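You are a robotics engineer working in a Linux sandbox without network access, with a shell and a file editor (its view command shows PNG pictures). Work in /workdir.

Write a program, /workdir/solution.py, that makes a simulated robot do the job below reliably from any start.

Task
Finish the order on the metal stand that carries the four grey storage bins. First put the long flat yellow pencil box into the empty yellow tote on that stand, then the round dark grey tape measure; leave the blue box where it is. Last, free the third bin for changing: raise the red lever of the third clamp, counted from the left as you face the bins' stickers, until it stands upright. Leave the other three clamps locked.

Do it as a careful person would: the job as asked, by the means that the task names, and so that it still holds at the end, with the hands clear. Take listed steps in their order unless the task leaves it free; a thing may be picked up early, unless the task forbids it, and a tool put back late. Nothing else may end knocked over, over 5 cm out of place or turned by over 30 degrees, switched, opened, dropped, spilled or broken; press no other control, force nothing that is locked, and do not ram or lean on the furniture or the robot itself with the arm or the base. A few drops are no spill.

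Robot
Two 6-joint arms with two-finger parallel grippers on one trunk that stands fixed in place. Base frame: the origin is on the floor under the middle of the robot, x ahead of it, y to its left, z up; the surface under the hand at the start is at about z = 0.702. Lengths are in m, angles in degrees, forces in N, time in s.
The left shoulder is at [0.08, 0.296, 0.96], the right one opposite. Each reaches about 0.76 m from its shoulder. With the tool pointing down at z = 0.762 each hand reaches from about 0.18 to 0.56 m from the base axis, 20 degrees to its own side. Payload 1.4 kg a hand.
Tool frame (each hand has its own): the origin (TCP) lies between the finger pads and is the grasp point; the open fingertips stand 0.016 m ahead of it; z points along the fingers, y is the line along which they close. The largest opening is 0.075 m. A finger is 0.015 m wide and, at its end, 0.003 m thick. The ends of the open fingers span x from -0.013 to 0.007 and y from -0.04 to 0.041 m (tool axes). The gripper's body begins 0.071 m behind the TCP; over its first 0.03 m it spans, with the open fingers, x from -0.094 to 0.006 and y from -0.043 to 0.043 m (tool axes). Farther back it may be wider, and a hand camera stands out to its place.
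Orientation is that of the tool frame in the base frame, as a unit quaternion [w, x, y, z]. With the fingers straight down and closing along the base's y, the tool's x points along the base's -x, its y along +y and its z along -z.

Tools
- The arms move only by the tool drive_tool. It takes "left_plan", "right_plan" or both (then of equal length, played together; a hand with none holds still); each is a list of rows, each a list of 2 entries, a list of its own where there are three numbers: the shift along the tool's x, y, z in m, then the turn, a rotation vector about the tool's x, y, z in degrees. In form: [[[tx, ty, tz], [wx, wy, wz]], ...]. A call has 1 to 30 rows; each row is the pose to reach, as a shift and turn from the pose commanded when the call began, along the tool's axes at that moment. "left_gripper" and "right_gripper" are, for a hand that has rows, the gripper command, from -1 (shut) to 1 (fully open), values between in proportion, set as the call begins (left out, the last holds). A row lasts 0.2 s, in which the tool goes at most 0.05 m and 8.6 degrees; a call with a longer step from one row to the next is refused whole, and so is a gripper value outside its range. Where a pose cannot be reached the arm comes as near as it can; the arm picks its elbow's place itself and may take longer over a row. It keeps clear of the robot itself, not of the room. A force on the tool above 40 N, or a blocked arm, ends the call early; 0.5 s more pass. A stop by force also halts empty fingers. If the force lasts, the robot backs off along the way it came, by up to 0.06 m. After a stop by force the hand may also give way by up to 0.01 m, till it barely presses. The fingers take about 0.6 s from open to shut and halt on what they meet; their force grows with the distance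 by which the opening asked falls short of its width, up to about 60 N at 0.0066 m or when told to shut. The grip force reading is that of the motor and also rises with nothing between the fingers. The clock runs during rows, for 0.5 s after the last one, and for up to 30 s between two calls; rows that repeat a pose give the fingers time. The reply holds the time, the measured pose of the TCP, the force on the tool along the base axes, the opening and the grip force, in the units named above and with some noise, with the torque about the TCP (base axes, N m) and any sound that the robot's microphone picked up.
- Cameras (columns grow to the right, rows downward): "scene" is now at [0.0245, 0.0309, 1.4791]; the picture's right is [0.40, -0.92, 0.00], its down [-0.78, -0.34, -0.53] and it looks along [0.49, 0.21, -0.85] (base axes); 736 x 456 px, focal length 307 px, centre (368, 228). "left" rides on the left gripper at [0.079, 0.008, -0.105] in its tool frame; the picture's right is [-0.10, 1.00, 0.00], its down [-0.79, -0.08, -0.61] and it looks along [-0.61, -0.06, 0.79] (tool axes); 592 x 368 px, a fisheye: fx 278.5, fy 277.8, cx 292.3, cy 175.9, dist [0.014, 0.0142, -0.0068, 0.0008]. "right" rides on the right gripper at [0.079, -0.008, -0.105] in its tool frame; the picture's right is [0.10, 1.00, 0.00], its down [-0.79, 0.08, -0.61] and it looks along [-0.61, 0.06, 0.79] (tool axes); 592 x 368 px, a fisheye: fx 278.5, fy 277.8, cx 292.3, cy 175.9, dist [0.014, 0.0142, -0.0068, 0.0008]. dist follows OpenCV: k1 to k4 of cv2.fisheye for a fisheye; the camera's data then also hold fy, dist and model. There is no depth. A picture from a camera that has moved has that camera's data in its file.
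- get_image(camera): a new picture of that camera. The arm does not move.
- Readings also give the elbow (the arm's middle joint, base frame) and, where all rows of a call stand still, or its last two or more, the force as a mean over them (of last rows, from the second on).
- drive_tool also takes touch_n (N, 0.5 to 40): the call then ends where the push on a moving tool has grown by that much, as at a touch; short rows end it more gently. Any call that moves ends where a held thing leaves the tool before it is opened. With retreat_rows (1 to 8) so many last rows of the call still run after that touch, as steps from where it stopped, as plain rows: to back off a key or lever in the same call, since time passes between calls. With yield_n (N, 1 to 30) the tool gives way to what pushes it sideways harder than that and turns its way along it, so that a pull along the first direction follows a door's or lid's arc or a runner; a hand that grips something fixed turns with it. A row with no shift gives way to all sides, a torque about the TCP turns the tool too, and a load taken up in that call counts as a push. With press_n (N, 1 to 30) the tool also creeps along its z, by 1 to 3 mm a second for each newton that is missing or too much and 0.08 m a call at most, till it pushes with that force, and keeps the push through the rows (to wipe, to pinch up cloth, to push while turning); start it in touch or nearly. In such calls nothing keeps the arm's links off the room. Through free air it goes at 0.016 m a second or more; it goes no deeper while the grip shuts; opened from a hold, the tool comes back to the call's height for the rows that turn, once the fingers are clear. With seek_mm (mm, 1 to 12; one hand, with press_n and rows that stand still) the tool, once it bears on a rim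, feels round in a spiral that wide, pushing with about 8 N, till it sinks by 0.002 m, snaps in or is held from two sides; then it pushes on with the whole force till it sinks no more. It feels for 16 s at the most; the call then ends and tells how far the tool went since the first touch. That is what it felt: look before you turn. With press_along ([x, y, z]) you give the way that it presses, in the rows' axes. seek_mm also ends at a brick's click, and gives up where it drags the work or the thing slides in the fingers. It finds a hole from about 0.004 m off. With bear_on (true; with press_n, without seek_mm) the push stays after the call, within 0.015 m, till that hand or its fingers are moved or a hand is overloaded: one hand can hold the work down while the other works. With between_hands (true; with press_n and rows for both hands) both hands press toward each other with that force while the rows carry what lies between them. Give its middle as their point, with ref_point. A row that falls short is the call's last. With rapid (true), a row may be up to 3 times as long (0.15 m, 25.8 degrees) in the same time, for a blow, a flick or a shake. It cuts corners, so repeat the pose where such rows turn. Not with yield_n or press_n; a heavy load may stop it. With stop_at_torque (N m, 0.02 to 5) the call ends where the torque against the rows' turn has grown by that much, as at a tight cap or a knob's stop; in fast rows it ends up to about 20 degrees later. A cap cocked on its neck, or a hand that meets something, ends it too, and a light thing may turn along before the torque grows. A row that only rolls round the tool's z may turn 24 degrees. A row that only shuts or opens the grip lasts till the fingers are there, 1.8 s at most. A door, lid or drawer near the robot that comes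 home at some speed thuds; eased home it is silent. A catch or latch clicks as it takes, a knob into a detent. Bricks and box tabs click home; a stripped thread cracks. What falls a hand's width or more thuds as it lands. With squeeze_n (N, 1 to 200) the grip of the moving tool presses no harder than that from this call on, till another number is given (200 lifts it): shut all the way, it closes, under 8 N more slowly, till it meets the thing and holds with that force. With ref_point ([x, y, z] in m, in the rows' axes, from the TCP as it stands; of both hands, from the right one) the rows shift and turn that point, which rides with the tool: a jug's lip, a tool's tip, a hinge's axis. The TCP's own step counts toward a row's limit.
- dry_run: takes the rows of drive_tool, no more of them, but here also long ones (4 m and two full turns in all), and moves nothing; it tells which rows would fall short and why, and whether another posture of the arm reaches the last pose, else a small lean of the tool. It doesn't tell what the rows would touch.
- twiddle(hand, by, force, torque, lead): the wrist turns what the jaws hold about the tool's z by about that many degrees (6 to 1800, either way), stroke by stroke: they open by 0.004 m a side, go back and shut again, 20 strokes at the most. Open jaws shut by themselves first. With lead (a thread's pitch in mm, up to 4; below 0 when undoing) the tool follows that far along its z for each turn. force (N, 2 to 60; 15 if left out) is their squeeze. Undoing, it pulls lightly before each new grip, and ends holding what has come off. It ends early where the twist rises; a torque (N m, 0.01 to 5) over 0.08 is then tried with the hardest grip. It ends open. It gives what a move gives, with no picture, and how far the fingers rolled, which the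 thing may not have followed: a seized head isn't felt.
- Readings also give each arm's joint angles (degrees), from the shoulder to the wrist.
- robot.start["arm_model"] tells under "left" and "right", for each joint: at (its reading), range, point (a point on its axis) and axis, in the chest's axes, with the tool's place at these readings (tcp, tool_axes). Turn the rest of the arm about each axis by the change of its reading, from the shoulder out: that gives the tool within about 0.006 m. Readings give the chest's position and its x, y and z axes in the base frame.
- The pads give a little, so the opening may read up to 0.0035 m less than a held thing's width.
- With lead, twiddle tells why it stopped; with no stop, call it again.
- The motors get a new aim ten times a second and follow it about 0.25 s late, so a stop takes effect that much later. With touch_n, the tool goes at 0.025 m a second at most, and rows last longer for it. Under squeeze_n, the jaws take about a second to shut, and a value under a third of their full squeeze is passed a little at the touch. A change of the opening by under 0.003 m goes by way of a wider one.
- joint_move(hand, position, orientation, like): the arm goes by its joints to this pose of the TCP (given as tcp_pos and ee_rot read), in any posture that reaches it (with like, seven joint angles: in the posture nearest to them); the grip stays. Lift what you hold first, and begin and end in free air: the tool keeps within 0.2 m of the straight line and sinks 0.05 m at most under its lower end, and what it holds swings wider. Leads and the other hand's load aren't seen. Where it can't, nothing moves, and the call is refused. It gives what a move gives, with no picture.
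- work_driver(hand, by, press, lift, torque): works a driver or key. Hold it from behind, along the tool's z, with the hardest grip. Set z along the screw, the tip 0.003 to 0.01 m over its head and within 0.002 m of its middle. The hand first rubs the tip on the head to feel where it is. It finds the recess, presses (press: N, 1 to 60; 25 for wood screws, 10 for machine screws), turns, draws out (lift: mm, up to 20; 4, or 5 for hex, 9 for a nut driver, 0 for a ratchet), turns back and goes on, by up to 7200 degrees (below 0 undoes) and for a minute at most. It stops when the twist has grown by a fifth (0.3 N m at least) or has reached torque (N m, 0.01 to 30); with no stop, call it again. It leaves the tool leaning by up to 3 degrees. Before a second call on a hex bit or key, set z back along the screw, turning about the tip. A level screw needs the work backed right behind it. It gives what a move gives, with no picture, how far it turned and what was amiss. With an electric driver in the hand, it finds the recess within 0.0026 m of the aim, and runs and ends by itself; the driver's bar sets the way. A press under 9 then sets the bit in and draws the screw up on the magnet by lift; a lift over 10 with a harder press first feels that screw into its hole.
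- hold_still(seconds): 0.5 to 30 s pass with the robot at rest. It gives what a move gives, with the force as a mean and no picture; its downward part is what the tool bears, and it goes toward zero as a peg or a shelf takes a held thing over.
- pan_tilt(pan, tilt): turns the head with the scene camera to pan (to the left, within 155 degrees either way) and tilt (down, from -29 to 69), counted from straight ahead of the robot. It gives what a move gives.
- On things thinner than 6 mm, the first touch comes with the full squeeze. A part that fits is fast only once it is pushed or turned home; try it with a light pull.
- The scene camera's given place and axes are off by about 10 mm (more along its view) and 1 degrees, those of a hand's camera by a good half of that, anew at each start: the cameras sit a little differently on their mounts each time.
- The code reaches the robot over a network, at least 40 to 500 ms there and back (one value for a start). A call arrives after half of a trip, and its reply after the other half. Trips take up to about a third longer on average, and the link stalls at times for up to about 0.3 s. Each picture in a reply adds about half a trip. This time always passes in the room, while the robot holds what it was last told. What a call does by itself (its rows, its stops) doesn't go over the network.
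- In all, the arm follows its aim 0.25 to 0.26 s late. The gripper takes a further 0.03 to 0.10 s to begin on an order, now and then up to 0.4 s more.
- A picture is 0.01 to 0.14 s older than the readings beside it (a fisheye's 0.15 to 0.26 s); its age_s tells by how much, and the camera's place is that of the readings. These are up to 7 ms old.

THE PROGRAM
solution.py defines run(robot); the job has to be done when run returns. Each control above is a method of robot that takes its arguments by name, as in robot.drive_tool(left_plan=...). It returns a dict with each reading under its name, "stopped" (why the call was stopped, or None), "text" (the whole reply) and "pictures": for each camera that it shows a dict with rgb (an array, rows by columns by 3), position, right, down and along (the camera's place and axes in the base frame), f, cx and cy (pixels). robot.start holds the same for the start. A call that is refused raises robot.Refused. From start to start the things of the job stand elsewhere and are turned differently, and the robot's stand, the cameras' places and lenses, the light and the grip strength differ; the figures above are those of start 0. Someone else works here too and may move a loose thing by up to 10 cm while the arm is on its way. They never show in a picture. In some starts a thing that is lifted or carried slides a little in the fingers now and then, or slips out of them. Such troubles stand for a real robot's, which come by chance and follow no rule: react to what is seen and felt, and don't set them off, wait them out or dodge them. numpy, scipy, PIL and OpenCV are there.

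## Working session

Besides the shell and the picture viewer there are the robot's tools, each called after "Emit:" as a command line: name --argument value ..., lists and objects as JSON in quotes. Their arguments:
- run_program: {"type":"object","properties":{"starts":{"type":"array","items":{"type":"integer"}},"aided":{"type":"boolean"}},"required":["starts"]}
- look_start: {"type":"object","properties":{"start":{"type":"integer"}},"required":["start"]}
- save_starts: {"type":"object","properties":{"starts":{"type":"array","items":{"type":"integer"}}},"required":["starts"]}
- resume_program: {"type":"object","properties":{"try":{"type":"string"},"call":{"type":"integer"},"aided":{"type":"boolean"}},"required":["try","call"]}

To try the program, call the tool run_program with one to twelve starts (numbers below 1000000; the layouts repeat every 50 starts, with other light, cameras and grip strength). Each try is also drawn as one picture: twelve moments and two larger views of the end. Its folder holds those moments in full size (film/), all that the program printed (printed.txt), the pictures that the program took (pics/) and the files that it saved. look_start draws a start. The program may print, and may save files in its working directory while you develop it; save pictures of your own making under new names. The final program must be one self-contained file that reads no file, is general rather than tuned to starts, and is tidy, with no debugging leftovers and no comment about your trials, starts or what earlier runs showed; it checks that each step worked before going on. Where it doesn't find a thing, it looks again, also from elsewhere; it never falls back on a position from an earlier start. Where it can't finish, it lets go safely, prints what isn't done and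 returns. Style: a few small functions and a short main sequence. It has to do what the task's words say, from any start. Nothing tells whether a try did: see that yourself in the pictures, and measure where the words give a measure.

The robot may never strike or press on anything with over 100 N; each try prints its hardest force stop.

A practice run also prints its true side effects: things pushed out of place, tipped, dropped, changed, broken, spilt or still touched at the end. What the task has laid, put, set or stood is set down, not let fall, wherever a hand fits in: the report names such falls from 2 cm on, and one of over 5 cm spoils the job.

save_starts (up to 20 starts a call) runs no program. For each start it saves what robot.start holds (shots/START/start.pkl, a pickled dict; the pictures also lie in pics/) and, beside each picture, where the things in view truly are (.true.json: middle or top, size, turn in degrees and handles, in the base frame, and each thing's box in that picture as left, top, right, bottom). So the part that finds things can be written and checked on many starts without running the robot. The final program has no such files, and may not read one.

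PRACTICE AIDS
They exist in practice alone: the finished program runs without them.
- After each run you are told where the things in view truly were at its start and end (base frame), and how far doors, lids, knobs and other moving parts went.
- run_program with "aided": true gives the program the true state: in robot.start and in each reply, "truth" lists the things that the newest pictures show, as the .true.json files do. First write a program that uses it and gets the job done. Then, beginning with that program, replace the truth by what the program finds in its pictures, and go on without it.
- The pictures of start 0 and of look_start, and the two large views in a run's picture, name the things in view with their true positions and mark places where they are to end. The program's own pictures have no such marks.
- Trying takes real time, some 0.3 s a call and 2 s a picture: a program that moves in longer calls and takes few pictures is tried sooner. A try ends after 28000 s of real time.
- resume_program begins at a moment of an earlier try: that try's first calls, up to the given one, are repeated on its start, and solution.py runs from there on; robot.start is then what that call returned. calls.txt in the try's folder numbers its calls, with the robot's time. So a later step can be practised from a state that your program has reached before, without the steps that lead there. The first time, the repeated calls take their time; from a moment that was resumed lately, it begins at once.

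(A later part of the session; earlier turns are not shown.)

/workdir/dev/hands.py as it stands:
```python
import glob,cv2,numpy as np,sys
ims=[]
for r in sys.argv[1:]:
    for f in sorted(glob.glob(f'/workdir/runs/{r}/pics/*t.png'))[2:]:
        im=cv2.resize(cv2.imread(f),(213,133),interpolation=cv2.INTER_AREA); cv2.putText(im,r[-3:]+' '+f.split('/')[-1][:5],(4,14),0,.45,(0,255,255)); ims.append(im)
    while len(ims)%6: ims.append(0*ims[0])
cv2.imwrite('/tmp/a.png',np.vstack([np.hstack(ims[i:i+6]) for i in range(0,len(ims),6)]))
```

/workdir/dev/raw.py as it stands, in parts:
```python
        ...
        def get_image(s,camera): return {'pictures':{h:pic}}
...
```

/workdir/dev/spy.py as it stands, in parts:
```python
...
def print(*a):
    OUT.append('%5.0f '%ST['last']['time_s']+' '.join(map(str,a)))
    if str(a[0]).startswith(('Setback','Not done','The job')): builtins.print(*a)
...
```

```bash
cd /workdir && cat src/d_arm.py; cat src/a_head.py
```

```text
# ---------------------------------------------------------------- motion

class Arm:
    """One arm: its readings, the posture last commanded (aim), and its moves."""

    def __init__(self, robot, hand):
        self.robot, self.hand = robot, hand
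        self.load = None  # the held thing, in the tool frame
        self.note(robot.start)
        self.aim = self.q
        self.mount_score = finger_match(robot.start["pictures"][hand], self.p, self.R)

    def note(self, reply):
        self.p = np.array(reply[f"{self.hand}_tcp_pos"])
        self.R = Rotation.from_quat(np.roll(reply[f"{self.hand}_ee_rot"], -1)).as_matrix()
        self.q = inverse(self.hand, self.p, self.R)
        self.elbow = np.array(reply[f"{self.hand}_elbow"])
        self.gap = reply[f"{self.hand}_finger_gap"]

    def call(self, control, **arguments):
        try:
            reply = control(**arguments)
        except self.robot.Refused as refusal:
            raise Setback(refusal) from None
        self.note(reply)
        return reply

    def play(self, postures, **options):
        """Plays one row for each posture; a stop, or the loss of the load, is a setback."""
        (p0, R0, _), (p, R, _) = forward(self.hand, self.aim), forward(self.hand, postures)
        rows = np.stack([(p - p0) @ R0, Rotation.from_matrix(R0.T @ R).as_rotvec(degrees=True)], 1)
        reply = self.call(self.robot.drive_tool, **{f"{self.hand}_plan": rows.tolist()}, **options)
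        cut_short = reply["stopped"] or "out of reach" in reply["text"]
        self.aim = self.q if cut_short else postures[-1]
        if self.load and (self.gap < self.load.half.min() or "left the tool" in reply["text"]):
            name, self.load = self.load.name, None
            raise Setback(f"the {name} slipped out of the fingers")
        if cut_short:
            raise Setback(reply["stopped"] or f"the {self.hand} arm fell short")

    def drive(self, path, pace=0.035):
        """Follows a joint path with a soft start and end, at up to pace metres a row."""
        path = densify(np.vstack([self.aim, path]))
        p, R, _ = forward(self.hand, path)
        swept = Rotation.from_matrix(np.swapaxes(R[:-1], 1, 2) @ R[1:]).magnitude()
        along = np.r_[0, np.cumsum(np.maximum(norm(np.diff(p, axis=0)) / pace, swept / 0.13) + 1e-6)]
        count = int(along[-1]) + 3 if along[-1] > 1 else 1
        speed = np.minimum(np.minimum(np.arange(count) + 1, np.arange(count, 0, -1)), 3)
        stops = resample(path, along, np.cumsum(speed) / speed.sum() * along[-1])
        for part in np.array_split(stops, (count + 29) // 30):
            self.play(part)

    def parts(self):
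        """The balls of the hand, and of any load both as it was gripped and slid down."""
        load = self.load
        loads = [load, replace(load, p=load.p - SLIDE * load.R[:, 2])] if load else []
        return [hand_balls(self.gap), *map(thing_balls, loads)]

    def travel(self, goal, scene):
        self.drive(route(self.hand, self.aim, goal, self.parts(), scene, bool(self.load)))

    def settle(self, goal, within=0.0015, rounds=4):
        """Moves to the goal and makes up for the lag of the soft joints; gives what is left of it."""
        target = forward(self.hand, goal)[0]
        for _ in range(rounds):
            if norm(self.p - target) < within and np.abs(goal - self.q)[4:].max() < 0.02:
                break
            self.drive(limited(goal + np.clip(self.aim - self.q, -0.03, 0.03)), 0.011)
        return self.p - target

    def shift(self, by):
        self.drive(shifted(self.hand, self.aim, np.linspace(0.25, 1, 4)[:, None] * by), 0.015)

    def rise(self, by):
        self.drive(climb(self.hand, self.aim, self.p[2] + by), 0.02)

    def jaws(self, gap, squeeze=40):
        self.play(self.aim[None], squeeze_n=squeeze, **{f"{self.hand}_gripper": min(2 * gap / OPEN - 1, 1)})

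    def lag(self):
        """How far the tool stands above its aim."""
        return self.p[2] - forward(self.hand, self.aim)[0][2]

    def touch_down(self):
        """Goes down in small steps until something bears the hand or its load."""
        free = self.lag()
        for _ in range(10):
            self.shift(-0.007 * Z)
            if self.lag() - free > 0.01:
                return
        raise Setback(f"the {self.hand} hand meets nothing below it")

    def lay_down(self):
        """Sets the load down, lets go and lifts clear."""
        self.touch_down()
        self.shift(0.005 * Z)
        gap, self.load = release_gap(self.load), None
        self.jaws(gap)
        self.rise(0.07)

    def park(self, scene):
        aside = np.degrees(scene.stand.yaw) * SIDE[self.hand]
        rest = waiting_posture(self.hand, scene.stand) if self.load else resting_posture(self.hand, aside)
        if np.abs(self.aim - rest).max() > 0.1:
            self.travel(rest, scene)
            self.anchor()

    def anchor(self):
        """Commands the aim outright, since rows only count from a pose that a stop leaves unknown."""
        p, R, _ = forward(self.hand, self.aim)
        orientation = np.roll(Rotation.from_matrix(R).as_quat(), 1).tolist()
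        self.call(self.robot.joint_move, hand=self.hand, position=p.tolist(), orientation=orientation)

    def hide(self, view):
        """Masks the arm and its load in a view of the head's camera."""
        upper = np.linspace(arm_base(self.hand), self.elbow, 7)
        lower = body(self.hand, self.q, np.vstack(self.parts()))
        for centre, radius in [*zip(*lower), *product(upper, [0.05])]:
            view.hidden |= view.cover(centre + (radius + 0.012) * BALL)

    def view(self):
        """A picture of the hand's camera, the gripper masked; open fingers show how the camera sits."""
        picture = self.robot.get_image(camera=self.hand)["pictures"][self.hand]
        if self.gap > OPEN - 0.002:
            self.mount_score += finger_match(picture, self.p, self.R)
        view = View(picture, np.r_[MOUNT_SHIFTS[self.mount_score.argmax()], 0, 0, 0])
        palm = self.p + grid((-0.09, 0.007), (-0.062, 0.062), (-0.09, -0.06)) @ self.R.T
        for part in (palm, *finger_lines(self.p, self.R, self.gap)):
            view.hidden |= view.cover(part, 4)
        return view

    def look_at(self, place, scene):
        self.travel(lookout(self.hand, np.r_[place[:2], TOP]), scene)
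        view = self.view()
        self.park(scene)
        return view
"""Packs the pencil box and the tape measure into the tote, then opens the third clamp.

The head camera finds everything roughly and the hand cameras guide the last centimetres.
Where no one arm reaches both an item and the tote's floor, one hand sets the item down
at a spot on the stand that both reach, and the other takes it on from there.
"""
from dataclasses import dataclass, field, replace
from itertools import permutations, product

import cv2
import numpy as np
from scipy.ndimage import map_coordinates
from scipy.optimize import least_squares, minimize
from scipy.spatial.transform import Rotation

X, Y, Z = np.eye(3)
BOX, TAPE, BLUE, TOTE, HANDLE = "pencil box", "tape measure", "blue box", "tote", "red handle"

# The stand and the things on it (m).
TOP = 0.702
HALF_SIZE = {BOX: (0.09, 0.03, 0.0125), TAPE: (0.035, 0.016, 0.0335),
             BLUE: (0.05, 0.035, 0.0225), TOTE: (0.121, 0.176, 0.12), HANDLE: (0.032, 0.011, 0.006)}
TOTE_TAPER, TOTE_CORNER, TOTE_FLOOR = 0.022, 0.03, 0.005
PIVOT_HEIGHT, CLAMP_PITCH = 0.028, 0.48
OUTER_HANDLES = np.array([(-0.0765, 0.95, 0.018), (-0.0765, -0.484, 0.018)])  # in the stand's frame
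PIVOT_TO_EDGE, PIVOT_TO_BINS, BIN_HEIGHT = 0.38, 0.095, 0.31
LEVER_REST, UPRIGHT, HANDLE_RADIUS = np.radians(12.6), np.radians(75), 0.08
# The fingertips' way: degrees up; m along the lever, under it and past its middle. They first lift
# straight up, since the soft wrist would else slide in toward the pivot, then sweep the whole arc.
LEVER_LIFT = [(0, 0.085, 0.022, 0.012), (10, 0.085, 0.009, 0.012), (30, 0.103, 0.009, 0.012),
              (46, 0.139, 0.009, 0.012)]
LEVER_SWEEP = [(22, 0.09, 0.009, 0.012), (44, 0.088, 0.009, 0.01), (66, 0.08, 0.009, 0.008),
               (88, 0.08, 0.009, 0.006)]

# The arms (m, rad). Joints: swing, shoulder, elbow, wrist pitch, wrist yaw, roll.
SIDE = {"left": 1, "right": -1}
SHOULDER, UPPER, FORE, WRIST, HAND, CRANK = 0.02, 0.264, 0.2522, 0.074, 0.1664, 0.044
BEND = np.radians(13.76)
LOW, HIGH = np.radians([[-140, -30, 28, -83, -80, -113], [140, 112, 165, 83, 80, 113]])
STRETCHED = np.radians(45)  # with the elbow straighter than this, the arm is unsteady
TAUT = np.radians(36)  # and straighter than this, the joints' friction reads as a large force
LEANING = np.radians([0, 24, 55, 78, 0, 0])  # a posture that frees the head's view to the sides
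OVERRUN = 0.06  # how far a correction may go past these limits
NUDGE = 1e-5
NUDGES = np.vstack([np.zeros(6), NUDGE * np.eye(6)])  # for slopes by the joint angles
OPEN, FINGERTIP = 0.075, 0.016
FINGER = np.array([(-41.2, 0, -35), (-26.3, 0, -12), (-15.7, 0, 4), (-4.6, 0, 16), (7, 0, 16), (7, 2.4, 16),
                   (7, 7.3, -10.9), (7, 23.4, -49.3), (7, 23.4, -66)]) / 1000  # outline for the hand camera
HAND_CAMERA = np.array([0.079, 0, -0.105])
CRUISE = TOP + 0.33  # a height of the tool that clears the tote
REACH, EASY_REACH = 0.74, 0.5  # over the stand's top, from an arm's base
PLATE, PLATE_HALF = np.array([(0.045, 0, 0.88), (0.11, 0.415, 0.015)])  # which carries the arms
SQUEEZE = {BOX: 24, TAPE: 40}  # N; the box is of card
SLIDE = 0.06  # how far a load may slide down in the fingers unnoticed
TUMBLE = 0.17  # how far a thing that slips out of the fingers may roll
PUSH = 0.07  # how far a thing that cannot be gripped where it lies is pushed
ROOM = 0.045  # clearance beyond which a pose counts as quite free
EXTRA_CARRY = 3.0  # cost of one more pick and set-down, as against that of tight clearances
ON_STAND = (0.05, 0.05, 1e-4, 1e-4, 1e-4, 0.5)  # how far off a guessed pose may be (m, rad)
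BY_HAND = (0.02, 0.02, 0.012, 0.05, 0.05, 0.1)


class Setback(Exception):
    """A step did not work out; the job may go on after a fresh look."""


@dataclass
class Thing:
    """A loose thing: its middle, its axes (x the long one, z up) and half its size along them."""
    name: str
    p: np.ndarray
    R: np.ndarray
    half: np.ndarray
    share: float = 0.0  # how much of its outline showed in the picture

    @property
    def yaw(self):
        return np.arctan2(self.R[1, 0], self.R[0, 0])

    @property
    def tipped(self):
        return self.half[2] != HALF_SIZE[self.name][2]


class Stand:
    """The stand's frame: its origin is the third lever's pivot, its x points to the bins."""

    def __init__(self, x, y, yaw):
        self.p, self.yaw, self.R = np.array([x, y, TOP + PIVOT_HEIGHT]), yaw, turn("Z", yaw)

    def at(self, local):
        return self.p + local @ self.R.T

    def local(self, points):
        return (points - self.p) @ self.R

    def from_edge(self, points):
        return self.local(points)[..., 0] + PIVOT_TO_EDGE

    def side_of(self, hand):
        """1 if that arm stands to the left of the third lever, else -1."""
        return 1 if self.local(arm_base(hand))[1] > 0 else -1


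@dataclass
class Scene:
    """What is known of the stand, the tote and the small things."""
    stand: Stand = None
    tote: Thing = None
    items: dict = field(default_factory=dict)
    mishaps: list = field(default_factory=list)  # postures at which a pick or a set-down failed

    def without(self, name):
        return replace(self, items={n: t for n, t in self.items.items() if n != name})

    def in_tote(self, place):
        return outside_tote(place[:3], self.tote) < 0


# ---------------------------------------------------------------- geometry

def turn(axes, *angles):
    """Rotation matrices from turns about the named moving axes."""
    angles = np.stack(np.broadcast_arrays(*angles), -1)
    return Rotation.from_euler(axes, angles.reshape(-1, len(axes))).as_matrix().reshape(
        angles.shape[:-1] + (3, 3))


def grid(*ranges):
    return np.array(list(product(*ranges)), float)


def apply(R, v):
    return np.einsum("...ij,...j->...i", R, v)


def dot(a, b):
    return (a * b).sum(-1)


def norm(v):
    return np.sqrt(dot(v, v))


BALL = np.vstack([np.eye(3), -np.eye(3), grid(*[(-0.58, 0.58)] * 3)])


def resting(name, x, y, yaw):
    half = np.array(HALF_SIZE[name])
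    return Thing(name, np.array([x, y, TOP + half[2]]), turn("Z", yaw), half)


def lever_point(stand, angle, radius, under=0.0):
    """A point so far along the lever and so far under it, the lever raised by this angle."""
    local = -np.multiply.outer(radius, X) - np.multiply.outer(under, Z)
    return stand.at(apply(turn("Y", angle + LEVER_REST), local))


def handle_at(stand, angle=0.0):
    return Thing(HANDLE, lever_point(stand, angle, HANDLE_RADIUS), turn("ZY", stand.yaw, angle + LEVER_REST),
                 np.array(HALF_SIZE[HANDLE]))


def arm_base(hand):
    return np.array([0.06, 0.3 * SIDE[hand], 0.96])


def forward(hand, q):
    """Tool position, tool axes and the centres of balls that cover the forearm and wrist."""
    swing, shoulder, elbow, pitch, yaw, roll = np.moveaxis(q, -1, 0)[..., None]
    out = np.cos(swing) * X + np.sin(swing) * Y

    def way(angle):
        return out * np.sin(angle) + Z * np.cos(angle)

    link, under = way(shoulder + elbow + pitch), way(shoulder + elbow + pitch + np.pi / 2)
    knuckle = (arm_base(hand) + SHOULDER * out + UPPER * way(shoulder)
               + FORE * way(shoulder + elbow - BEND))
    wrist = knuckle + WRIST * link
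    z = link * np.cos(yaw) + np.cross(Z, out) * np.sin(yaw)
    x = under * np.cos(roll) + np.cross(z, under) * np.sin(roll)
    balls = [knuckle - back * way(shoulder + elbow) for back in (0.2, 0.15, 0.1, 0.05, 0)]
    balls += [wrist, wrist - 0.06 * under, knuckle - 0.04 * under + 0.02 * link]
    return wrist + HAND * z + CRANK * x, np.stack([x, np.cross(z, x), z], -1), np.stack(balls, -2)


ARM_RADII = [0.032, 0.03, 0.03, 0.03, 0.042, 0.035, 0.04, 0.035]


def inverse(hand, p, R):
    """Joint angles for tool poses; a pose out of reach gives angles beyond the limits."""
    x, z = R[..., 0], R[..., 2]
    wrist = p - HAND * z - CRANK * x - arm_base(hand)
    swing = np.arctan2(wrist[..., 1], wrist[..., 0])
    out = np.cos(swing)[..., None] * X + np.sin(swing)[..., None] * Y
    slope = np.arctan2(dot(z, out), z[..., 2]) % (2 * np.pi)
    u = dot(wrist, out) - SHOULDER - WRIST * np.sin(slope)
    v = wrist[..., 2] - WRIST * np.cos(slope)
    fold = np.arccos(np.clip((u * u + v * v - UPPER ** 2 - FORE ** 2) / (2 * UPPER * FORE), -1, 1))
    shoulder = np.arctan2(u, v) - np.arctan2(FORE * np.sin(fold), UPPER + FORE * np.cos(fold))
    under = out * np.cos(slope)[..., None] - Z * np.sin(slope)[..., None]
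    yaw = np.arcsin(np.clip(dot(z, np.cross(Z, out)), -1, 1))
    roll = np.arctan2(dot(x, np.cross(z, under)), dot(x, under))
    return np.stack([swing, shoulder, fold + BEND, slope - shoulder - fold - BEND, yaw, roll], -1)


def reachable(q, spare=0.0):
    return ((q >= LOW + spare) & (q <= HIGH - spare)).all(-1)


def limited(q):
    return np.clip(q, LOW - OVERRUN, HIGH + OVERRUN)


def shifted(hand, q, by):
    """Joint angles that put the tool so far from where these angles put it."""
    p, R, _ = forward(hand, q)
    return limited(inverse(hand, p + by, R))


def hand_balls(gap):
    """Balls (x, y, z, radius) in the tool frame that cover the gripper at this opening."""
    balls = [(0.088, 0, -0.117, 0.022), (0.05, 0, -0.12, 0.016), (0.01, 0, -0.12, 0.022),
             (-0.044, 0, -0.11, 0.033), (-0.078, 0, -0.08, 0.016)]
    for side in (-1, 1):
        y = side * gap / 2
        balls += [(-0.003, y, 0.01, 0.006), (-0.012, y, -0.018, 0.014), (-0.03, y, -0.045, 0.02)]
        balls += [(x, side * max(gap / 2 + 0.014, 0.032), -0.066, 0.012) for x in (-0.082, -0.003)]
    return np.array(balls)


def thing_balls(thing):
    """Balls that fill a thing, in the frame that its pose is given in."""
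    radius = thing.half.min()
    along = np.linspace(-1, 1, int(thing.half[0] / 0.016) + 1)
    inner = np.unique(grid(along, (-1, 1), (-1, 1)) * (thing.half - radius), axis=0)
    return np.c_[thing.p + inner @ thing.R.T, np.full(len(inner), radius)]


def box_distance(local, half):
    beyond = np.abs(local) - half
    return norm(np.maximum(beyond, 0)) + np.minimum(beyond.max(-1), 0)


def outside_tote(points, tote):
    """Level distance from the tote's wall, below zero within it."""
    inset = np.clip(1 - (points[..., 2:] - TOP) / (2 * tote.half[2]), 0, 1) * TOTE_TAPER
    local = ((points - tote.p) @ tote.R)[..., :2]
    return box_distance(local, tote.half[:2] - inset - TOTE_CORNER) - TOTE_CORNER


def clearance(points, radii, scene, leeway=2.0):
    """Free room round the balls of one body, which has to be on one side of the tote's wall.

    Room to low things counts leeway times, since a slow hand may come closer to them.
    """
    x, y, z = np.moveaxis(scene.stand.local(points) + PIVOT_HEIGHT * Z, -1, 0)
    wall, over = outside_tote(points, scene.tote), z - 2 * scene.tote.half[2]
    side = np.sign(np.take_along_axis(wall, z.argmin(-1)[..., None], -1))
    tote = np.where(over > 0, np.hypot(wall, over), np.maximum(side * wall, over))
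    bins = np.maximum(PIVOT_TO_BINS - x, z - BIN_HEIGHT)
    beside = (y + CLAMP_PITCH / 2) % CLAMP_PITCH - CLAMP_PITCH / 2
    low = [box_distance(np.stack([x, beside, z], -1), (0.11, 0.015, 0.06))]
    low += [box_distance((points - t.p) @ t.R, t.half) for t in scene.items.values()]
    plate = box_distance(np.maximum(points - PLATE, (-np.inf, -np.inf, 0)), PLATE_HALF)  # and all under it
    return np.minimum(np.min([tote, bins, plate], 0) - radii, leeway * (np.min(low, 0) - radii))


def body(hand, q, balls):
    """Centres and radii of the arm's balls and of the given ones, which ride with the tool."""
    p, R, arm = forward(hand, q)
    riding = p[..., None, :] + balls[:, :3] @ np.swapaxes(R, -1, -2)
    return np.concatenate([arm, riding], -2), np.r_[ARM_RADII, balls[:, 3]]


def crowding(room):
    """The cost of having only so much clearance."""
    return np.where(room > 0.003, (np.maximum(ROOM - room, 0) / 0.02) ** 3, np.inf)


def strain(q):
    """The cost of a posture's nearly straight elbow."""
    return (np.maximum(STRETCHED - q[..., 2], 0) / 0.12) ** 2


def brink(places, stand):
    """The cost of holding a thing where it could tumble off the stand."""
    return (np.maximum(TUMBLE - stand.from_edge(places), 0) / 0.07) ** 2
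```

View /workdir/runs/093_start557/film.png

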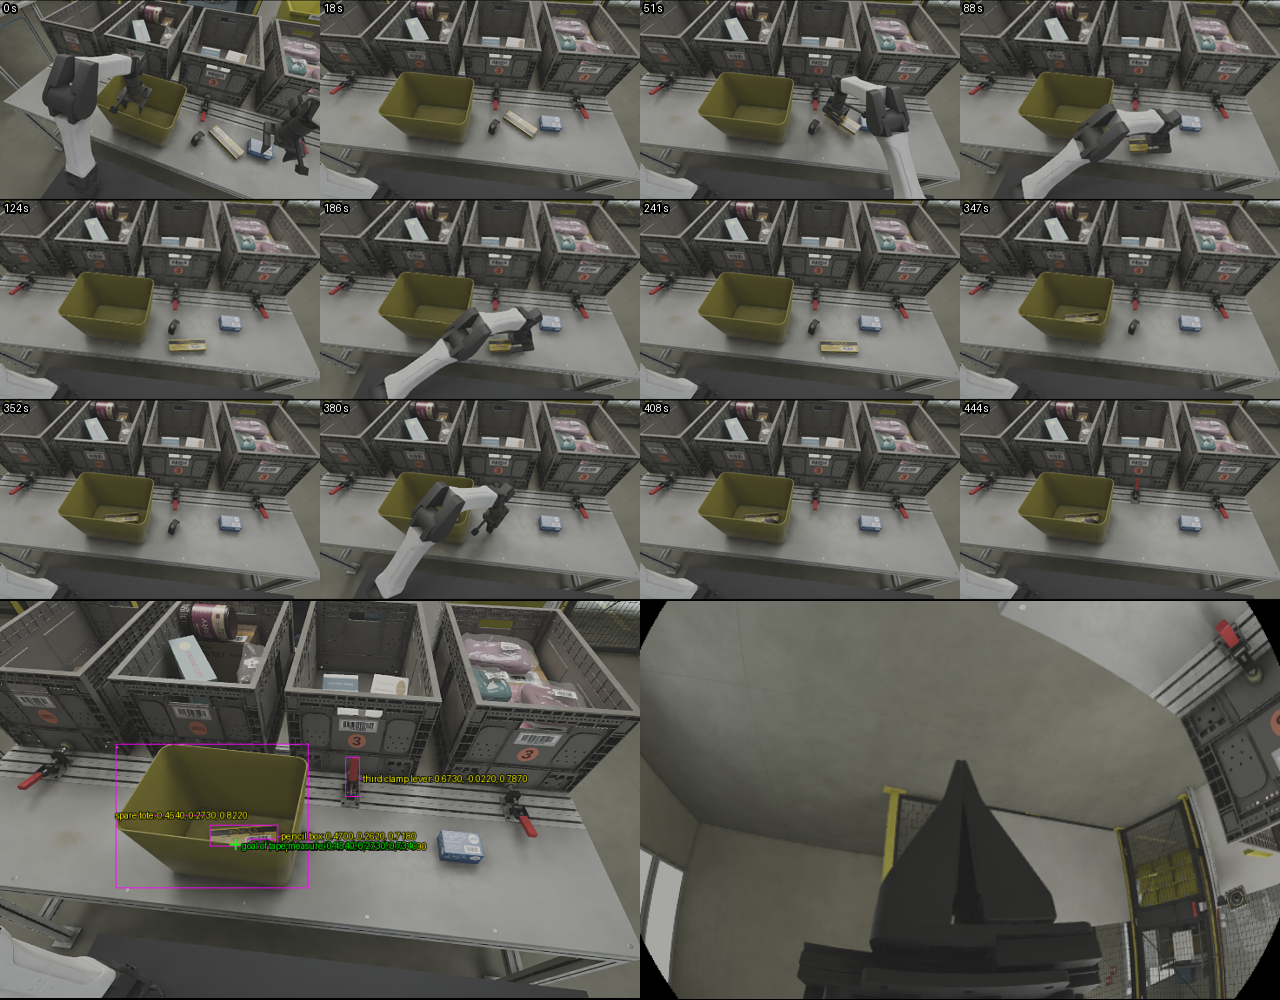

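```bash
cd /workdir && python dev/hands.py 093_start557; cat dev/spy.py; ls runs/093_start557; sed -n 150,200p runs/093_start557/calls.txt | tr '\n' ';'
```

```text
import pickle,time,traceback,builtins
OUT=[]; LOG=[]; ST={'T':{},'last':None,'tag':''}
def print(*a):
    OUT.append('%5.0f '%ST['last']['time_s']+' '.join(map(str,a)))
    if str(a[0]).startswith(('Setback','Not done','The job')): builtins.print(*a)
np.set_printoptions(precision=3,suppress=True,linewidth=170)
TN={BOX:BOX,TAPE:TAPE,BLUE:'stationery box',TOTE:'spare tote'}
class Spy:
    def __init__(s,r): s.r=r; s.start=r.start; s.Refused=r.Refused; ST['last']=r.start; s.see(r.start)
    def see(s,rep):
        for t in rep.get('truth',[]): ST['T'][t['name']]=t
    def __getattr__(s,n):
        def f(**k):
            rep=getattr(s.r,n)(**k); s.see(rep)
            if 'left_tcp_pos' in rep: ST['last']=rep
            ex=[l for l in rep['text'].split('\n') if not l.startswith(('left_','right_','chest','head','time_s','taken')) and 'joints allow' not in l and not l.startswith('stops so far')]
            if ex and n in('drive_tool','joint_move'): print('   !',ex)
            if n=='drive_tool':
                h=[a for a in k if a.endswith('plan')][0][:-5]; F=np.array(rep[h+'_ft_force'])
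                if norm(F)>22: print('   force',F,[x.name for x in traceback.extract_stack()][-6:-2])
            if n=='get_image':
                tag='/'.join(x.name for x in traceback.extract_stack() if x.name in('get_bearings','survey','tote_stays','extra','pick','set_down','raise_lever','look_at','look_in_tote','calibrate','lever_is_up'))
                LOG.append(dict(tag=tag+' '+ST['tag'],cam=k['camera'],pic=rep['pictures'][k['camera']],T=dict(ST['T']),last={a:b for a,b in ST['last'].items() if a not in('pictures','truth')}))
            return rep
        return f
_locate=locate
_fit=fit
def fit(view,*a):
    t=_fit(view,*a); view.share=max(view.share,t.share); return t
def locate(view,guesses,*a,**k):
    view.share=0; t=_locate(view,guesses,*a,**k)
    if guesses:
        n=guesses[0].name; tr=ST['T'].get(TN.get(n)); o=f'  #{len(LOG)-1} {LOG[-1]["cam"][0]} {n[:4]} {view.share:.2f}'; odd=t is None
        if t is not None and tr:
            d=(t.p-tr['centre'])*1000; dy=(np.degrees(t.yaw)-tr['yaw']+90)%180-90; odd=norm(d)>9 or abs(dy)>7
            o+=f' d{d.round()} {dy:.0f}'+'*'*int(t.tipped)+f' true {tr["centre"]} {tr["yaw"]} {tr["tilt"]}'
        elif t is not None: o+=f' at {t.p} {np.degrees(t.yaw):.0f} up {-t.R[2,0]:.2f}'+'*'*int(t.tipped)
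        if odd or view.bend is not None: print(o+(' NONE' if t is None else ''))
    return t
_plan=plan_move
def plan_move(*a):
    t0=time.process_time(); m=_plan(*a); ST['tag']=m.thing.name
    print('MOVE',m.thing.name,m.hand,'cost %.1f'%m.cost,'shift',m.grip_p[0,0],'lean %.0f bank %.0f'%(np.degrees(np.arcsin(m.grip_R[0,0,2])),np.degrees(m.origin[4])),'from',m.origin[:2],'to',m.goal[:3],'TOTE' if a[1].in_tote(m.goal) else '','%.0fs'%(time.process_time()-t0)); return m
_jaws=Arm.jaws
def jaws(s,g,*a):
    _jaws(s,g,*a)
    if g==0: print('  gap',s.gap,'grip',ST['last'][s.hand+'_grip_force'],'z %.3f'%s.p[2],'lag',((s.p-forward(s.hand,s.aim)[0])*1000).round())
Arm.jaws=jaws
_settle=Arm.settle
def settle(s,goal,*a,**k):
    tr=[]; _d=s.drive; t=forward(s.hand,goal)[0]
    def d(*x): _d(*x); e=(s.p-t)*1000; tr.append('%.0f/%.0f'%(e@np.cross(Z,np.cross(s.R[:,1],Z)),e[2]))
    s.drive=d
    try: return _settle(s,goal,*a,**k)
    finally: del s.drive; print('     settle',traceback.extract_stack()[-2].name,*tr)
Arm.settle=settle
_drive=Arm.drive
def drive(s,path,pace=.035):
    if pace!=.01 or traceback.extract_stack()[-2].name!='raise_lever': return _drive(s,path,pace)
    sc=ST['job'].scene
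    try: return _drive(s,path,pace)
    finally: s.robot.get_image(camera=s.hand); print('  HEAVE',s.hand[0],np.degrees(path[1]).round(),(sc.stand.local(s.p+FINGERTIP*s.R[:,2])*1000).round(),np.degrees(s.q).round(),ST['T']['third clamp lever']['now'])
Arm.drive=drive
_ji=Job.__init__
def ji(s,r): ST['job']=s; _ji(s,r)
Job.__init__=ji
_anchor=Arm.anchor
def anchor(s):
    t=forward(s.hand,s.aim)[0]; a=s.p-t; _anchor(s); print('     anchor',(a*1000).round(),((s.p-t)*1000).round())
Arm.anchor=anchor
_sh=sight_handle
def sight_handle(arm,pivot):
    h,a=_sh(arm,pivot); print('  HANDLE',(h*1000).round(),'%.0f'%np.degrees(a),'true',ST['T']['third clamp lever']['now']); return h,a
_ts=tote_stays
def tote_stays(job):
    r=_ts(job)
    for a in job.arms.values():
        if a.load:
            tr=ST['T'][TN[a.load.name]]; print('     load',((tr['centre']-a.p)@a.R*1000-a.load.p*1000).round(),'tilt',tr['tilt'])
    return r
_run=run
def run(real):
    try: _run(Spy(real))
    finally: open('out.txt','w').write('\n'.join(OUT)+'\n'); pickle.dump(LOG,open('log.pkl','wb')); pickle.dump(PL,open('plays.pkl','wb'))
_pp=plan_push
def plan_push(t,s):
    t0=time.process_time(); h,p,b=_pp(t,s); print('PUSH',b,h,t.p,*forward(h,p)[0],forward(h,p)[1][0,:,2],'%.1fs'%(time.process_time()-t0)); return h,p,b
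_run1=run
def run(real):
    for c in ('left','right','scene'):
        if c not in real.start.setdefault('pictures',{}):
            r=real.get_image(camera=c); real.start['pictures'][c]=r['pictures'][c]; real.start['truth']=real.start.get('truth',[])+r['truth']
    _run1(real)

PL=[]; _play=Arm.play
def play(s,post,**o):
    a,q=s.aim,s.q
    try: _play(s,post,**o)
    finally: PL.append(dict(hand=s.hand,aim0=a,q0=q,rows=post,q=s.q,load=bool(s.load),F=ST['last'][s.hand+'_ft_force'],stop=ST['last']['stopped'],t=ST['last']['time_s'],by=[(x.name,x.lineno) for x in traceback.extract_stack()][-6:-1]))
Arm.play=play

_cal=calibrate_head
def calibrate_head(v):
    m,s=_cal(v); print('CAL',len(v),s and 'third clamp lever' in ST['T'] and ((s.p-ST['T']['third clamp lever']['pivot'])*1000).round(1),s and round(np.degrees(s.yaw),2)); return m,s

_td=Arm.touch_down
def touch_down(s):
    f=np.array(ST['last'][s.hand+'_ft_force']); _td(s); print('     touch',s.p,np.array(ST['last'][s.hand+'_ft_force'])-f)
Arm.touch_down=touch_down
calls.txt
film
film.png
pics
printed.txt
solution.py
150 274.7 s drive_tool;151 279.6 s drive_tool;152 283.8 s drive_tool;153 284.6 s joint_move;154 285.8 s pan_tilt;155 285.8 s get_image;156 295.6 s drive_tool;157 300.5 s drive_tool;158 304.7 s drive_tool;159 304.8 s get_image;160 307.7 s drive_tool;161 307.8 s get_image;162 308.9 s drive_tool;163 309.7 s drive_tool;164 310.5 s drive_tool;165 311.3 s drive_tool;166 312.1 s drive_tool;167 312.8 s drive_tool;168 314.2 s drive_tool;169 315.0 s drive_tool;170 316.8 s drive_tool;171 318.7 s drive_tool;172 319.8 s pan_tilt;173 319.9 s get_image;174 325.5 s drive_tool;175 326.6 s pan_tilt;176 326.6 s get_image;177 329.7 s drive_tool;178 331.5 s drive_tool;179 332.2 s drive_tool;180 333.0 s drive_tool;181 333.8 s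 drive_tool;182 334.8 s drive_tool;183 335.6 s drive_tool;184 336.3 s drive_tool;185 337.1 s drive_tool;186 337.9 s drive_tool;187 338.8 s drive_tool;188 340.8 s drive_tool;189 340.9 s get_image;190 347.0 s drive_tool;191 347.8 s joint_move;192 348.8 s pan_tilt;193 348.9 s get_image;194 350.1 s pan_tilt;195 350.2 s get_image;196 351.8 s pan_tilt;197 351.9 s get_image;198 353.1 s pan_tilt;199 353.2 s get_image;200 354.8 s drive_tool;
```

View /tmp/a.png

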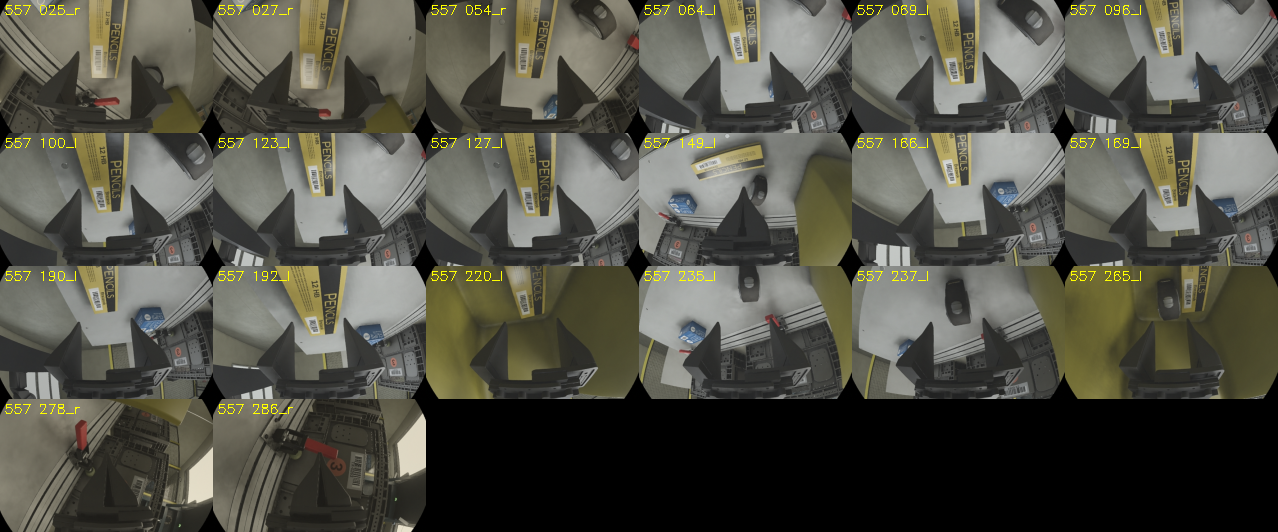

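```bash
cd /workdir && cat src/b_plan.py
```

```text
# ---------------------------------------------------------------- planning

def densify(path, step=0.04):
    """The same joint path in steps of at most so many radians."""
    legs = [np.linspace(a, b, int(np.abs(b - a).max() / step) + 2)[1:]
            for a, b in zip(path[:-1], path[1:])]
    return np.vstack([path[0], *legs])


def resample(path, along, at):
    return np.stack([np.interp(at, along, joint) for joint in path.T], -1)


def reach(hand, p, R):
    """Joint angles for a tool pose, the tool leaning outward as far as the arm needs."""
    swing = inverse(hand, p, R)[0]
    options = inverse(hand, p, turn("ZYZ", swing, -np.radians(np.arange(0, 70, 0.5)), -swing) @ R)
    excess = np.maximum(np.maximum(options - HIGH, LOW - options), 0)[:, :5].sum(1)
    return limited(options[(excess + 0.2 * np.maximum(TAUT - options[:, 2], 0)).argmin()])


def climb(hand, q, height):
    """Joint path straight up to a height."""
    p, R, _ = forward(hand, q)
    return [q] + [reach(hand, np.r_[p[:2], z], R) for z in np.arange(height, p[2] + 0.003, -0.02)[::-1]]


def resting_posture(hand, aside):
    """A posture out of the head's sight of a stand that lies so many degrees toward this arm's side."""
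    return np.radians([(70 + np.clip(aside, 0, 65)) * SIDE[hand], 5, 85, 65, 0, 0])


def waiting_posture(hand, stand):
    """A posture to one side that keeps a load over the stand."""
    across = stand.local(arm_base(hand))[1] + 0.15 * SIDE[hand]
    p = stand.at(np.array([0.14 - PIVOT_TO_EDGE, across, CRUISE - stand.p[2]]))
    return reach(hand, p, turn("ZY", stand.yaw, np.radians(160)))


def lookout(hand, place):
    """A posture high over the stand from which the hand's camera looks down on this place."""
    way = place - arm_base(hand)
    q = np.radians(grid((-20, -10, 0, 10, 20), range(-20, 56, 5), range(32, 120, 5), (60, 70, 80),
                        (-25, 0, 25), (-100, -50, 0, 50, 100)))
    q[:, 0] += np.arctan2(way[1], way[0])
    p, R, _ = forward(hand, q)
    sight = place - p - apply(R, HAND_CAMERA)
    off_centre = (dot(sight, R[..., 0]) / norm(sight) + 0.4) ** 2 + (dot(sight, R[..., 1]) / norm(sight)) ** 4
    return q[(off_centre + 30 * (p[:, 2] - CRUISE) ** 2 + 10 * norm(sight[:, :2]) ** 2).argmin()]


def travel_room(hand, q, balls, scene):
    """The room of each ball of a moving arm: to the obstacles, and to the stand's top."""
    points, radii = body(hand, q, balls)
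    return np.array([clearance(points, radii, scene, 1.1), 1.5 * (points[..., 2] - radii - TOP)])


def relax(hand, path, balls, scene, laden):
    """Shortens a joint path while pushing it away from the obstacles, and a load from the stand's edge."""
    along = np.r_[0, np.cumsum(norm(np.diff(forward(hand, path)[0], axis=0)) + 0.002)]
    path = resample(path, along, np.linspace(0, along[-1], int(along[-1] / 0.025) + 4))
    weight, unit = np.array([140, 140, 100, 50, 50, 15]), 0.05

    def cost(flat):
        q = flat.reshape(-1, 6) * unit
        nudged = q + NUDGES[:, None]
        lack = np.maximum(ROOM + 0.015 - travel_room(hand, nudged, balls, scene), 0)
        near = ((lack / 0.03) ** 3).sum((0, -1)) + 0.7 * laden * brink(forward(hand, nudged)[0], scene.stand)
        steps = np.diff(np.vstack([path[0], q, path[-1]]), axis=0)
        stretch = (steps ** 2 @ weight)[:, None]  # counts squared, lest one long step leap an obstacle
        slope = (near[1:] - near[0]).T / NUDGE - 4 * weight * np.diff(stretch * steps, axis=0)
        return near[0].sum() + (stretch ** 2).sum(), slope.ravel() * unit

    best = minimize(cost, path[1:-1].ravel() / unit, jac=True, method="L-BFGS-B",
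                    bounds=list(zip(LOW / unit, HIGH / unit)) * (len(path) - 2), options={"maxiter": 120})
    return densify(np.vstack([path[0], best.x.reshape(-1, 6) * unit, path[-1]]))


def route(hand, start, goal, parts, scene, laden):
    """A clear joint path: low and direct if there is known to be room, else over the tote's rim."""
    if not scene.tote:
        return climb(hand, start, CRUISE) + [goal]

    def spare(path):
        rooms = np.vstack([travel_room(hand, path, balls, scene).min(-1) for balls in parts])
        return min(room.min() - min(room[0], room[-1], 0.03) for room in rooms)

    paths = []
    for height in (0, TOP + 0.18, TOP + 0.38):
        paths.append(densify(climb(hand, start, height) + climb(hand, goal, height)[::-1]))
        paths.append(relax(hand, paths[-1], np.vstack(parts), scene, laden))
        if spare(paths[-1]) > -0.004:
            return paths[-1]
    best = max(paths, key=spare)
    if spare(best) < -0.02:
        raise Setback("no clear way for the arm")
    return best


def grips_for(thing):
    """Ways to hold a thing from above: tool positions and axes in its frame, and their costs."""
    shifts = (-0.04, -0.02, 0, 0.02, 0.04) if thing.half[0] > 0.06 else (0,)
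    shift, lean = grid(shifts, np.radians(range(-35, 36, 7))).T
    cost = (shift / 0.025) ** 2 + (lean / 0.6) ** 2
    return shift[:, None] * X + 0.005 * Z, turn("Y", np.pi + lean), cost


def release_gap(thing):
    return min(2 * thing.half[1] + 0.016, OPEN)


def tips_below(R, gap):
    """How far the lower fingertip hangs under the grasp point."""
    return np.abs(R[..., 2, :]) @ (0.007, gap / 2, FINGERTIP)


def holding_poses(thing, spots, grip_p, grip_R):
    """Tool poses (grips by spots) that hold the thing at spots (x, y, floor, yaw, bank, cost)."""
    axes = turn("ZX", spots[:, 3], spots[:, 4])
    p = spots[:, :3] + thing.half[2] * Z + apply(axes, grip_p[:, None])
    R = axes @ grip_R[:, None]
    too_low = np.maximum(spots[:, 2] + tips_below(R, release_gap(thing)) + 0.001 - p[..., 2], 0)
    return p + too_low[..., None] * axes[..., 2], R


def working_room(hand, q, gap, scene):
    """The least clearance of an arm whose fingertips may come down to the stand's top."""
    points, radii = body(hand, q, hand_balls(gap))
    above = np.where(radii > 0.01, 3 * (points[..., 2] - radii - TOP), 1)
    return np.minimum(clearance(points, radii, scene), above).min(-1)


def spot_costs(hand, thing, spots, grip_p, grip_R, gap, scene):
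    """How hard it is to hold the thing with each grip at each spot; infinite if impossible."""
    p, R = holding_poses(thing, spots, grip_p, grip_R)
    q = inverse(hand, p, R)
    able = reachable(q, 0.07)
    cost = np.full(able.shape, np.inf)
    cost[able] = crowding(working_room(hand, q[able], gap, scene))
    cost += strain(q)
    return cost + spots[:, 5] + sum(1.5 * np.exp(-(norm(q - bad) / 0.15) ** 2) for bad in scene.mishaps)


def footprints(thing, spots):
    """The thing's balls as it rests at each spot."""
    balls = thing_balls(replace(thing, p=thing.half[2] * Z, R=np.eye(3)))
    return spots[:, None, :3] + apply(turn("Z", spots[:, 3])[:, None], balls[:, :3]), balls[:, 3]


def free_spots(thing, spots, scene):
    """Those spots at which the thing has room, the cramped ones at a higher cost."""
    spots[:, 5] += crowding(clearance(*footprints(thing, spots), scene).min(-1) + 0.005)
    return spots[np.isfinite(spots[:, 5])]


def pick_spots(thing):
    """Where the thing lies, with the twists and banks that the closing jaws can take up."""
    twists, steepest = ((-0.35, 0, 0.35), 0.55) if thing.half[1] < 0.02 else ((0,), 0.32)
    flip, twist, bank = grid((0, np.pi), twists, np.linspace(-steepest, steepest, 15)).T
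    cost = (twist / 0.2) ** 2 + (2.5 * bank / steepest) ** 2
    return np.c_[np.tile(thing.p - thing.half[2] * Z, (len(cost), 1)), thing.yaw + flip + twist, bank, cost]


def varied(thing, spots):
    """The spots also half a turn round, and with the thing banked a little."""
    flip, bank = grid((0, np.pi), (-0.12, 0, 0.12)).T
    change = np.c_[np.zeros((len(flip), 3)), flip, bank, (bank * thing.half[2] / 0.0025) ** 2]
    return (spots + change[:, None]).reshape(-1, 6)


def least_by_spot(cost):
    """The least cost at each spot, out of the costs of all grips at the varied spots."""
    return np.min(np.split(cost.min(0), 6), 0)


def tote_spots(thing, scene):
    """Free spots on the tote's floor, and at a higher cost on the pencil box if that lies there."""
    x, y, yaw = grid(np.linspace(-0.06, 0.06, 9), np.linspace(-0.1, 0.1, 9),
                     np.radians(range(0, 180, 15))).T
    places = scene.tote.p[:2] + np.c_[x, y] @ scene.tote.R[:2, :2].T
    spots = [np.c_[places, 0 * x + TOP + TOTE_FLOOR, scene.tote.yaw + yaw, 0 * x, 0 * x]]
    box = scene.items.get(BOX)
    if box and scene.in_tote(box.p) and not box.tipped:
        spots += [np.r_[box.p + box.R @ (along, 0, box.half[2] + 0.002), box.yaw + twist, 0, 2 + abs(twist)]
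                  for along, twist in grid(np.linspace(-0.05, 0.05, 5), np.radians(range(-90, 90, 15)))]
    return free_spots(thing, np.vstack(spots), scene)


def leave_room(thing, spots, later, scene):
    """Adds to each spot in the tote the cost of setting a later thing down beside it."""
    others = tote_spots(later, scene)
    grip_p, grip_R, grip_cost = grips_for(later)
    cost = [spot_costs(hand, later, varied(later, others), grip_p, grip_R, release_gap(later), scene)
            + grip_cost[:, None] for hand in SIDE]
    cost = least_by_spot(np.vstack(cost))
    others, cost = others[cost < 10], cost[cost < 10]
    points, radii = footprints(replace(later, half=later.half + 0.012 * Y), others)
    for spot in spots:
        local = ((points - spot[:3]) @ turn("Z", spot[3]))[..., :2]
        room = (box_distance(local, thing.half[:2]) - radii).min(-1)
        spot[5] += (cost + crowding(2 * room)).min(initial=12)
    return spots


def stand_spots(thing, hands, scene):
    """Free spots on the front of the stand's top, in the head's sight and in these hands' reach."""
    spots = grid(np.arange(0.05, 0.2, 0.02) - PIVOT_TO_EDGE, np.arange(-0.5, 0.7, 0.025), [-PIVOT_HEIGHT],
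                 scene.stand.yaw + np.radians(range(0, 180, 20)), [0], [0])
    spots[:, :3] = scene.stand.at(spots[:, :3])
    for hand in hands:
        spots = spots[norm(spots[:, :2] - arm_base(hand)[:2]) < REACH]
    points, radii = footprints(thing, spots)
    spots[:, 5] = (norm(spots[:, :2] - thing.p[:2]) + (thing.name == TAPE) * brink(spots[:, :3], scene.stand)
                   + 0.5 * crowding((scene.stand.from_edge(points) - radii).min(-1) - 0.005))
    in_sight = box_distance((points - PLATE)[..., :2], 1.4 * PLATE_HALF[:2]) > 0.03
    return free_spots(thing, spots[(in_sight & (outside_tote(points, scene.tote) > 0)).all(-1)], scene)


def relay_spots(thing, taker, goals, scene):
    """Spots on the stand from which the taker's hand can bring the thing on, even if it is laid amiss."""
    spots = stand_spots(thing, SIDE, scene)
    grip_p, grip_R, cost = grips_for(thing)
    cost = cost + spot_costs(taker, thing, goals, grip_p, grip_R, release_gap(thing), scene).min(1)
    picks = [spot_costs(taker, thing, varied(thing, spots + (shift, -shift, 0, twist, 0, 0)),
                        grip_p, grip_R, OPEN, scene) for shift, twist in grid((-0.007, 0.007), (-0.12, 0.12))]
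    spots[:, 5] = np.max([least_by_spot(cost[:, None] + pick) for pick in picks], 0) + EXTRA_CARRY
    return varied(thing, spots[np.isfinite(spots[:, 5])])


@dataclass
class Move:
    """One carry: the hand, its grip, and the spots where it picks the thing up and sets it down."""
    thing: Thing
    hand: str
    grip_p: np.ndarray
    grip_R: np.ndarray
    origin: np.ndarray
    goal: np.ndarray
    cost: float

    def pose(self, spot):
        p, R = holding_poses(self.thing, spot[None], self.grip_p, self.grip_R)
        return p[0, 0], R[0, 0]


def easiest_carry(hand, thing, goals, scene):
    grip_p, grip_R, grip_cost = grips_for(thing)
    origins = pick_spots(thing)
    pick = spot_costs(hand, thing, origins, grip_p, grip_R, OPEN, scene)
    place = spot_costs(hand, thing, goals, grip_p, grip_R, release_gap(thing), scene)
    total = grip_cost + pick.min(1) + place.min(1, initial=np.inf)
    g = total.argmin()
    goal = goals[place[g].argmin()] if len(goals) else None
    return Move(thing, hand, grip_p[[g]], grip_R[[g]], origins[pick[g].argmin()], goal, total[g])


def resting_spot(move, scene):
    """A spot on the stand at which to give up a carry."""
    spots = varied(move.thing, stand_spots(move.thing, [move.hand], scene))
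    spots = np.vstack([np.r_[move.origin[:5], 10], spots])
    return spots[spot_costs(move.hand, move.thing, spots, move.grip_p, move.grip_R, OPEN, scene).argmin()]


def toward_tote(name, scene, later):
    """The easiest carry of a thing into the tote, or else to within the other hand's reach."""
    thing, rest = scene.items[name], scene.without(name)
    goals = tote_spots(thing, rest)
    if later:
        goals = leave_room(thing, goals, resting(later, 0, 0, 0), rest)
    goals = varied(thing, goals)
    moves = [easiest_carry(hand, thing, goals, rest) for hand in SIDE]
    if all(move.cost > EXTRA_CARRY for move in moves):
        moves += [easiest_carry(giver, thing, relay_spots(thing, taker, goals, rest), rest)
                  for giver, taker in permutations(SIDE)]
    return min(moves, key=lambda move: move.cost)


def plan_move(name, scene, later):
    """The next carry for the named thing; where the later one is in its way, that goes aside."""
    move = toward_tote(name, scene, later)
    if later in scene.items and move.cost > 3 * EXTRA_CARRY:
        freed = toward_tote(name, scene.without(later), later)
        if freed.cost + 1.5 * EXTRA_CARRY < move.cost:
            thing, rest = scene.items[later], scene.without(later)
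            spots = stand_spots(thing, ["right"], rest)
            for busy in (freed.origin, freed.goal):
                spots = spots[norm(spots[:, :2] - busy[:2]) > 0.17]
            spots[:, 5] += sum(norm(spots[:, :2] - other.p[:2]) < 0.12 for other in rest.items.values())
            aside = easiest_carry("right", thing, varied(thing, spots), rest)
            if aside.cost + freed.cost + EXTRA_CARRY < move.cost:
                return aside
    return move


def ways_out(thing, scene):
    """The level directions in which a thing has room to slide, each with its cost."""
    for angle in np.radians(range(0, 360, 30)):
        way = turn("Z", thing.yaw + angle) @ X
        spots = np.array([np.r_[thing.p[:2] + d * way[:2], TOP, thing.yaw] for d in np.linspace(0, PUSH, 5)])
        points, radii = footprints(thing, spots)
        to_edge = scene.stand.from_edge(points) - radii
        room = np.minimum(clearance(points, radii, scene), to_edge).min(-1)
        if room.min() >= min(room[0] - 0.015, 0.01) and to_edge[-1].min() >= 0.01:
            too_far = min(norm(spots[-1, :2] - arm_base(hand)[:2]) for hand in SIDE) - EASY_REACH
            yield way, np.sin(2 * angle) ** 2 - 50 * min(room[-1], 0.1) + 80 * max(too_far, 0)


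def plan_push(thing, scene):
    """How shut fingertips slide a thing into the open: the hand, two postures, and whether by its top."""
    rest, foot, options = scene.without(thing.name), np.r_[thing.p[:2], TOP + 0.008], []
    R = turn("ZYZ", *np.radians(grid(range(0, 360, 30), range(115, 176, 15), range(0, 360, 30))).T)
    for (way, way_cost), hand, by_top in product(ways_out(thing, rest), SIDE, (False, True)):
        behind = 0.025 + 1 / np.abs(way @ thing.R / thing.half).max()
        first = foot + 2 * thing.half[2] * Z if by_top else foot - behind * way
        tips = np.array([first, first + (PUSH if by_top else PUSH + 0.02) * way])
        q = inverse(hand, tips[:, None] - FINGERTIP * R[..., 2], R)
        cost = np.where(reachable(q, 0.07).all(0), way_cost + 3 * by_top + 2 * R[:, 2, 2], np.inf)
        for postures, obstacles in zip(q, (rest if by_top else scene, rest)):
            cost += 0.3 * crowding(working_room(hand, postures, 0, obstacles)) + strain(postures)
        options.append((cost.min(), hand, q[:, cost.argmin()], by_top))
    cost, *plan = min(options, key=lambda option: option[0], default=[np.inf])
    if not np.isfinite(cost):
        raise Setback(f"neither hand gets at the {thing.name}")
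    return plan


def plan_stroke(hand, scene, deeper):
    """Joint path that takes the shut fingertips under the third lever and up, and its cost."""
    angle, radius, under, across = np.transpose(LEVER_LIFT + LEVER_SWEEP)
    stand, side = scene.stand, scene.stand.side_of(hand)
    tips = lever_point(stand, np.radians(angle), radius, under) - np.outer(across + deeper, side * stand.R @ Y)
    heading, slope, roll = np.radians(grid(range(-5, 86, 5), range(10, 46, 5), range(-135, 136, 15))).T
    R = turn("ZYZ", stand.yaw - side * heading, np.pi / 2 + slope, roll)
    entry = tips[0] - 0.05 * turn("Z", stand.yaw - side * heading) @ X
    awkward = (slope / 0.5) ** 2 + 0.7 * np.cos(heading) ** 2
    total, paths = np.zeros(1), None
    for tip in np.broadcast_arrays(entry, *tips):
        q = inverse(hand, tip - FINGERTIP * R[..., 2], R)
        able = reachable(q, 0.07)
        q = q[able]
        points, radii = body(hand, q, hand_balls(0))
        far = norm(points - tip[able, None]) > 0.06
        room = np.minimum(clearance(points, radii, scene), 2 * (points[..., 2] - radii - TOP))
        cost = crowding(np.where(far, room, 1).min(-1)) + strain(q) + awkward[able]
        q, cost = q[np.isfinite(cost)], cost[np.isfinite(cost)]
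        if not len(q):
            return None, np.inf
        if paths is None:
            total, paths = cost, q[:, None]
            continue
        ways = total + 30 * norm(q[:, None] - paths[:, -1]) ** 2
        total = ways.min(1) + cost
        paths = np.concatenate([paths[ways.argmin(1)], q[:, None]], 1)
    return paths[total.argmin()], total.min()
```

```bash
cd /workdir && cat > dev/probe.py <<'EOF'
def run(robot):
    s=robot.start
    print({k:s[k] for k in s if k.startswith('left_')}, s.get('stopped'))
    r=robot.get_image(camera='left')
    print([t for t in r['truth'] if t['name']=='pencil box'])
EOF
cp dev/probe.py solution.py
```

```text
(no output)
```

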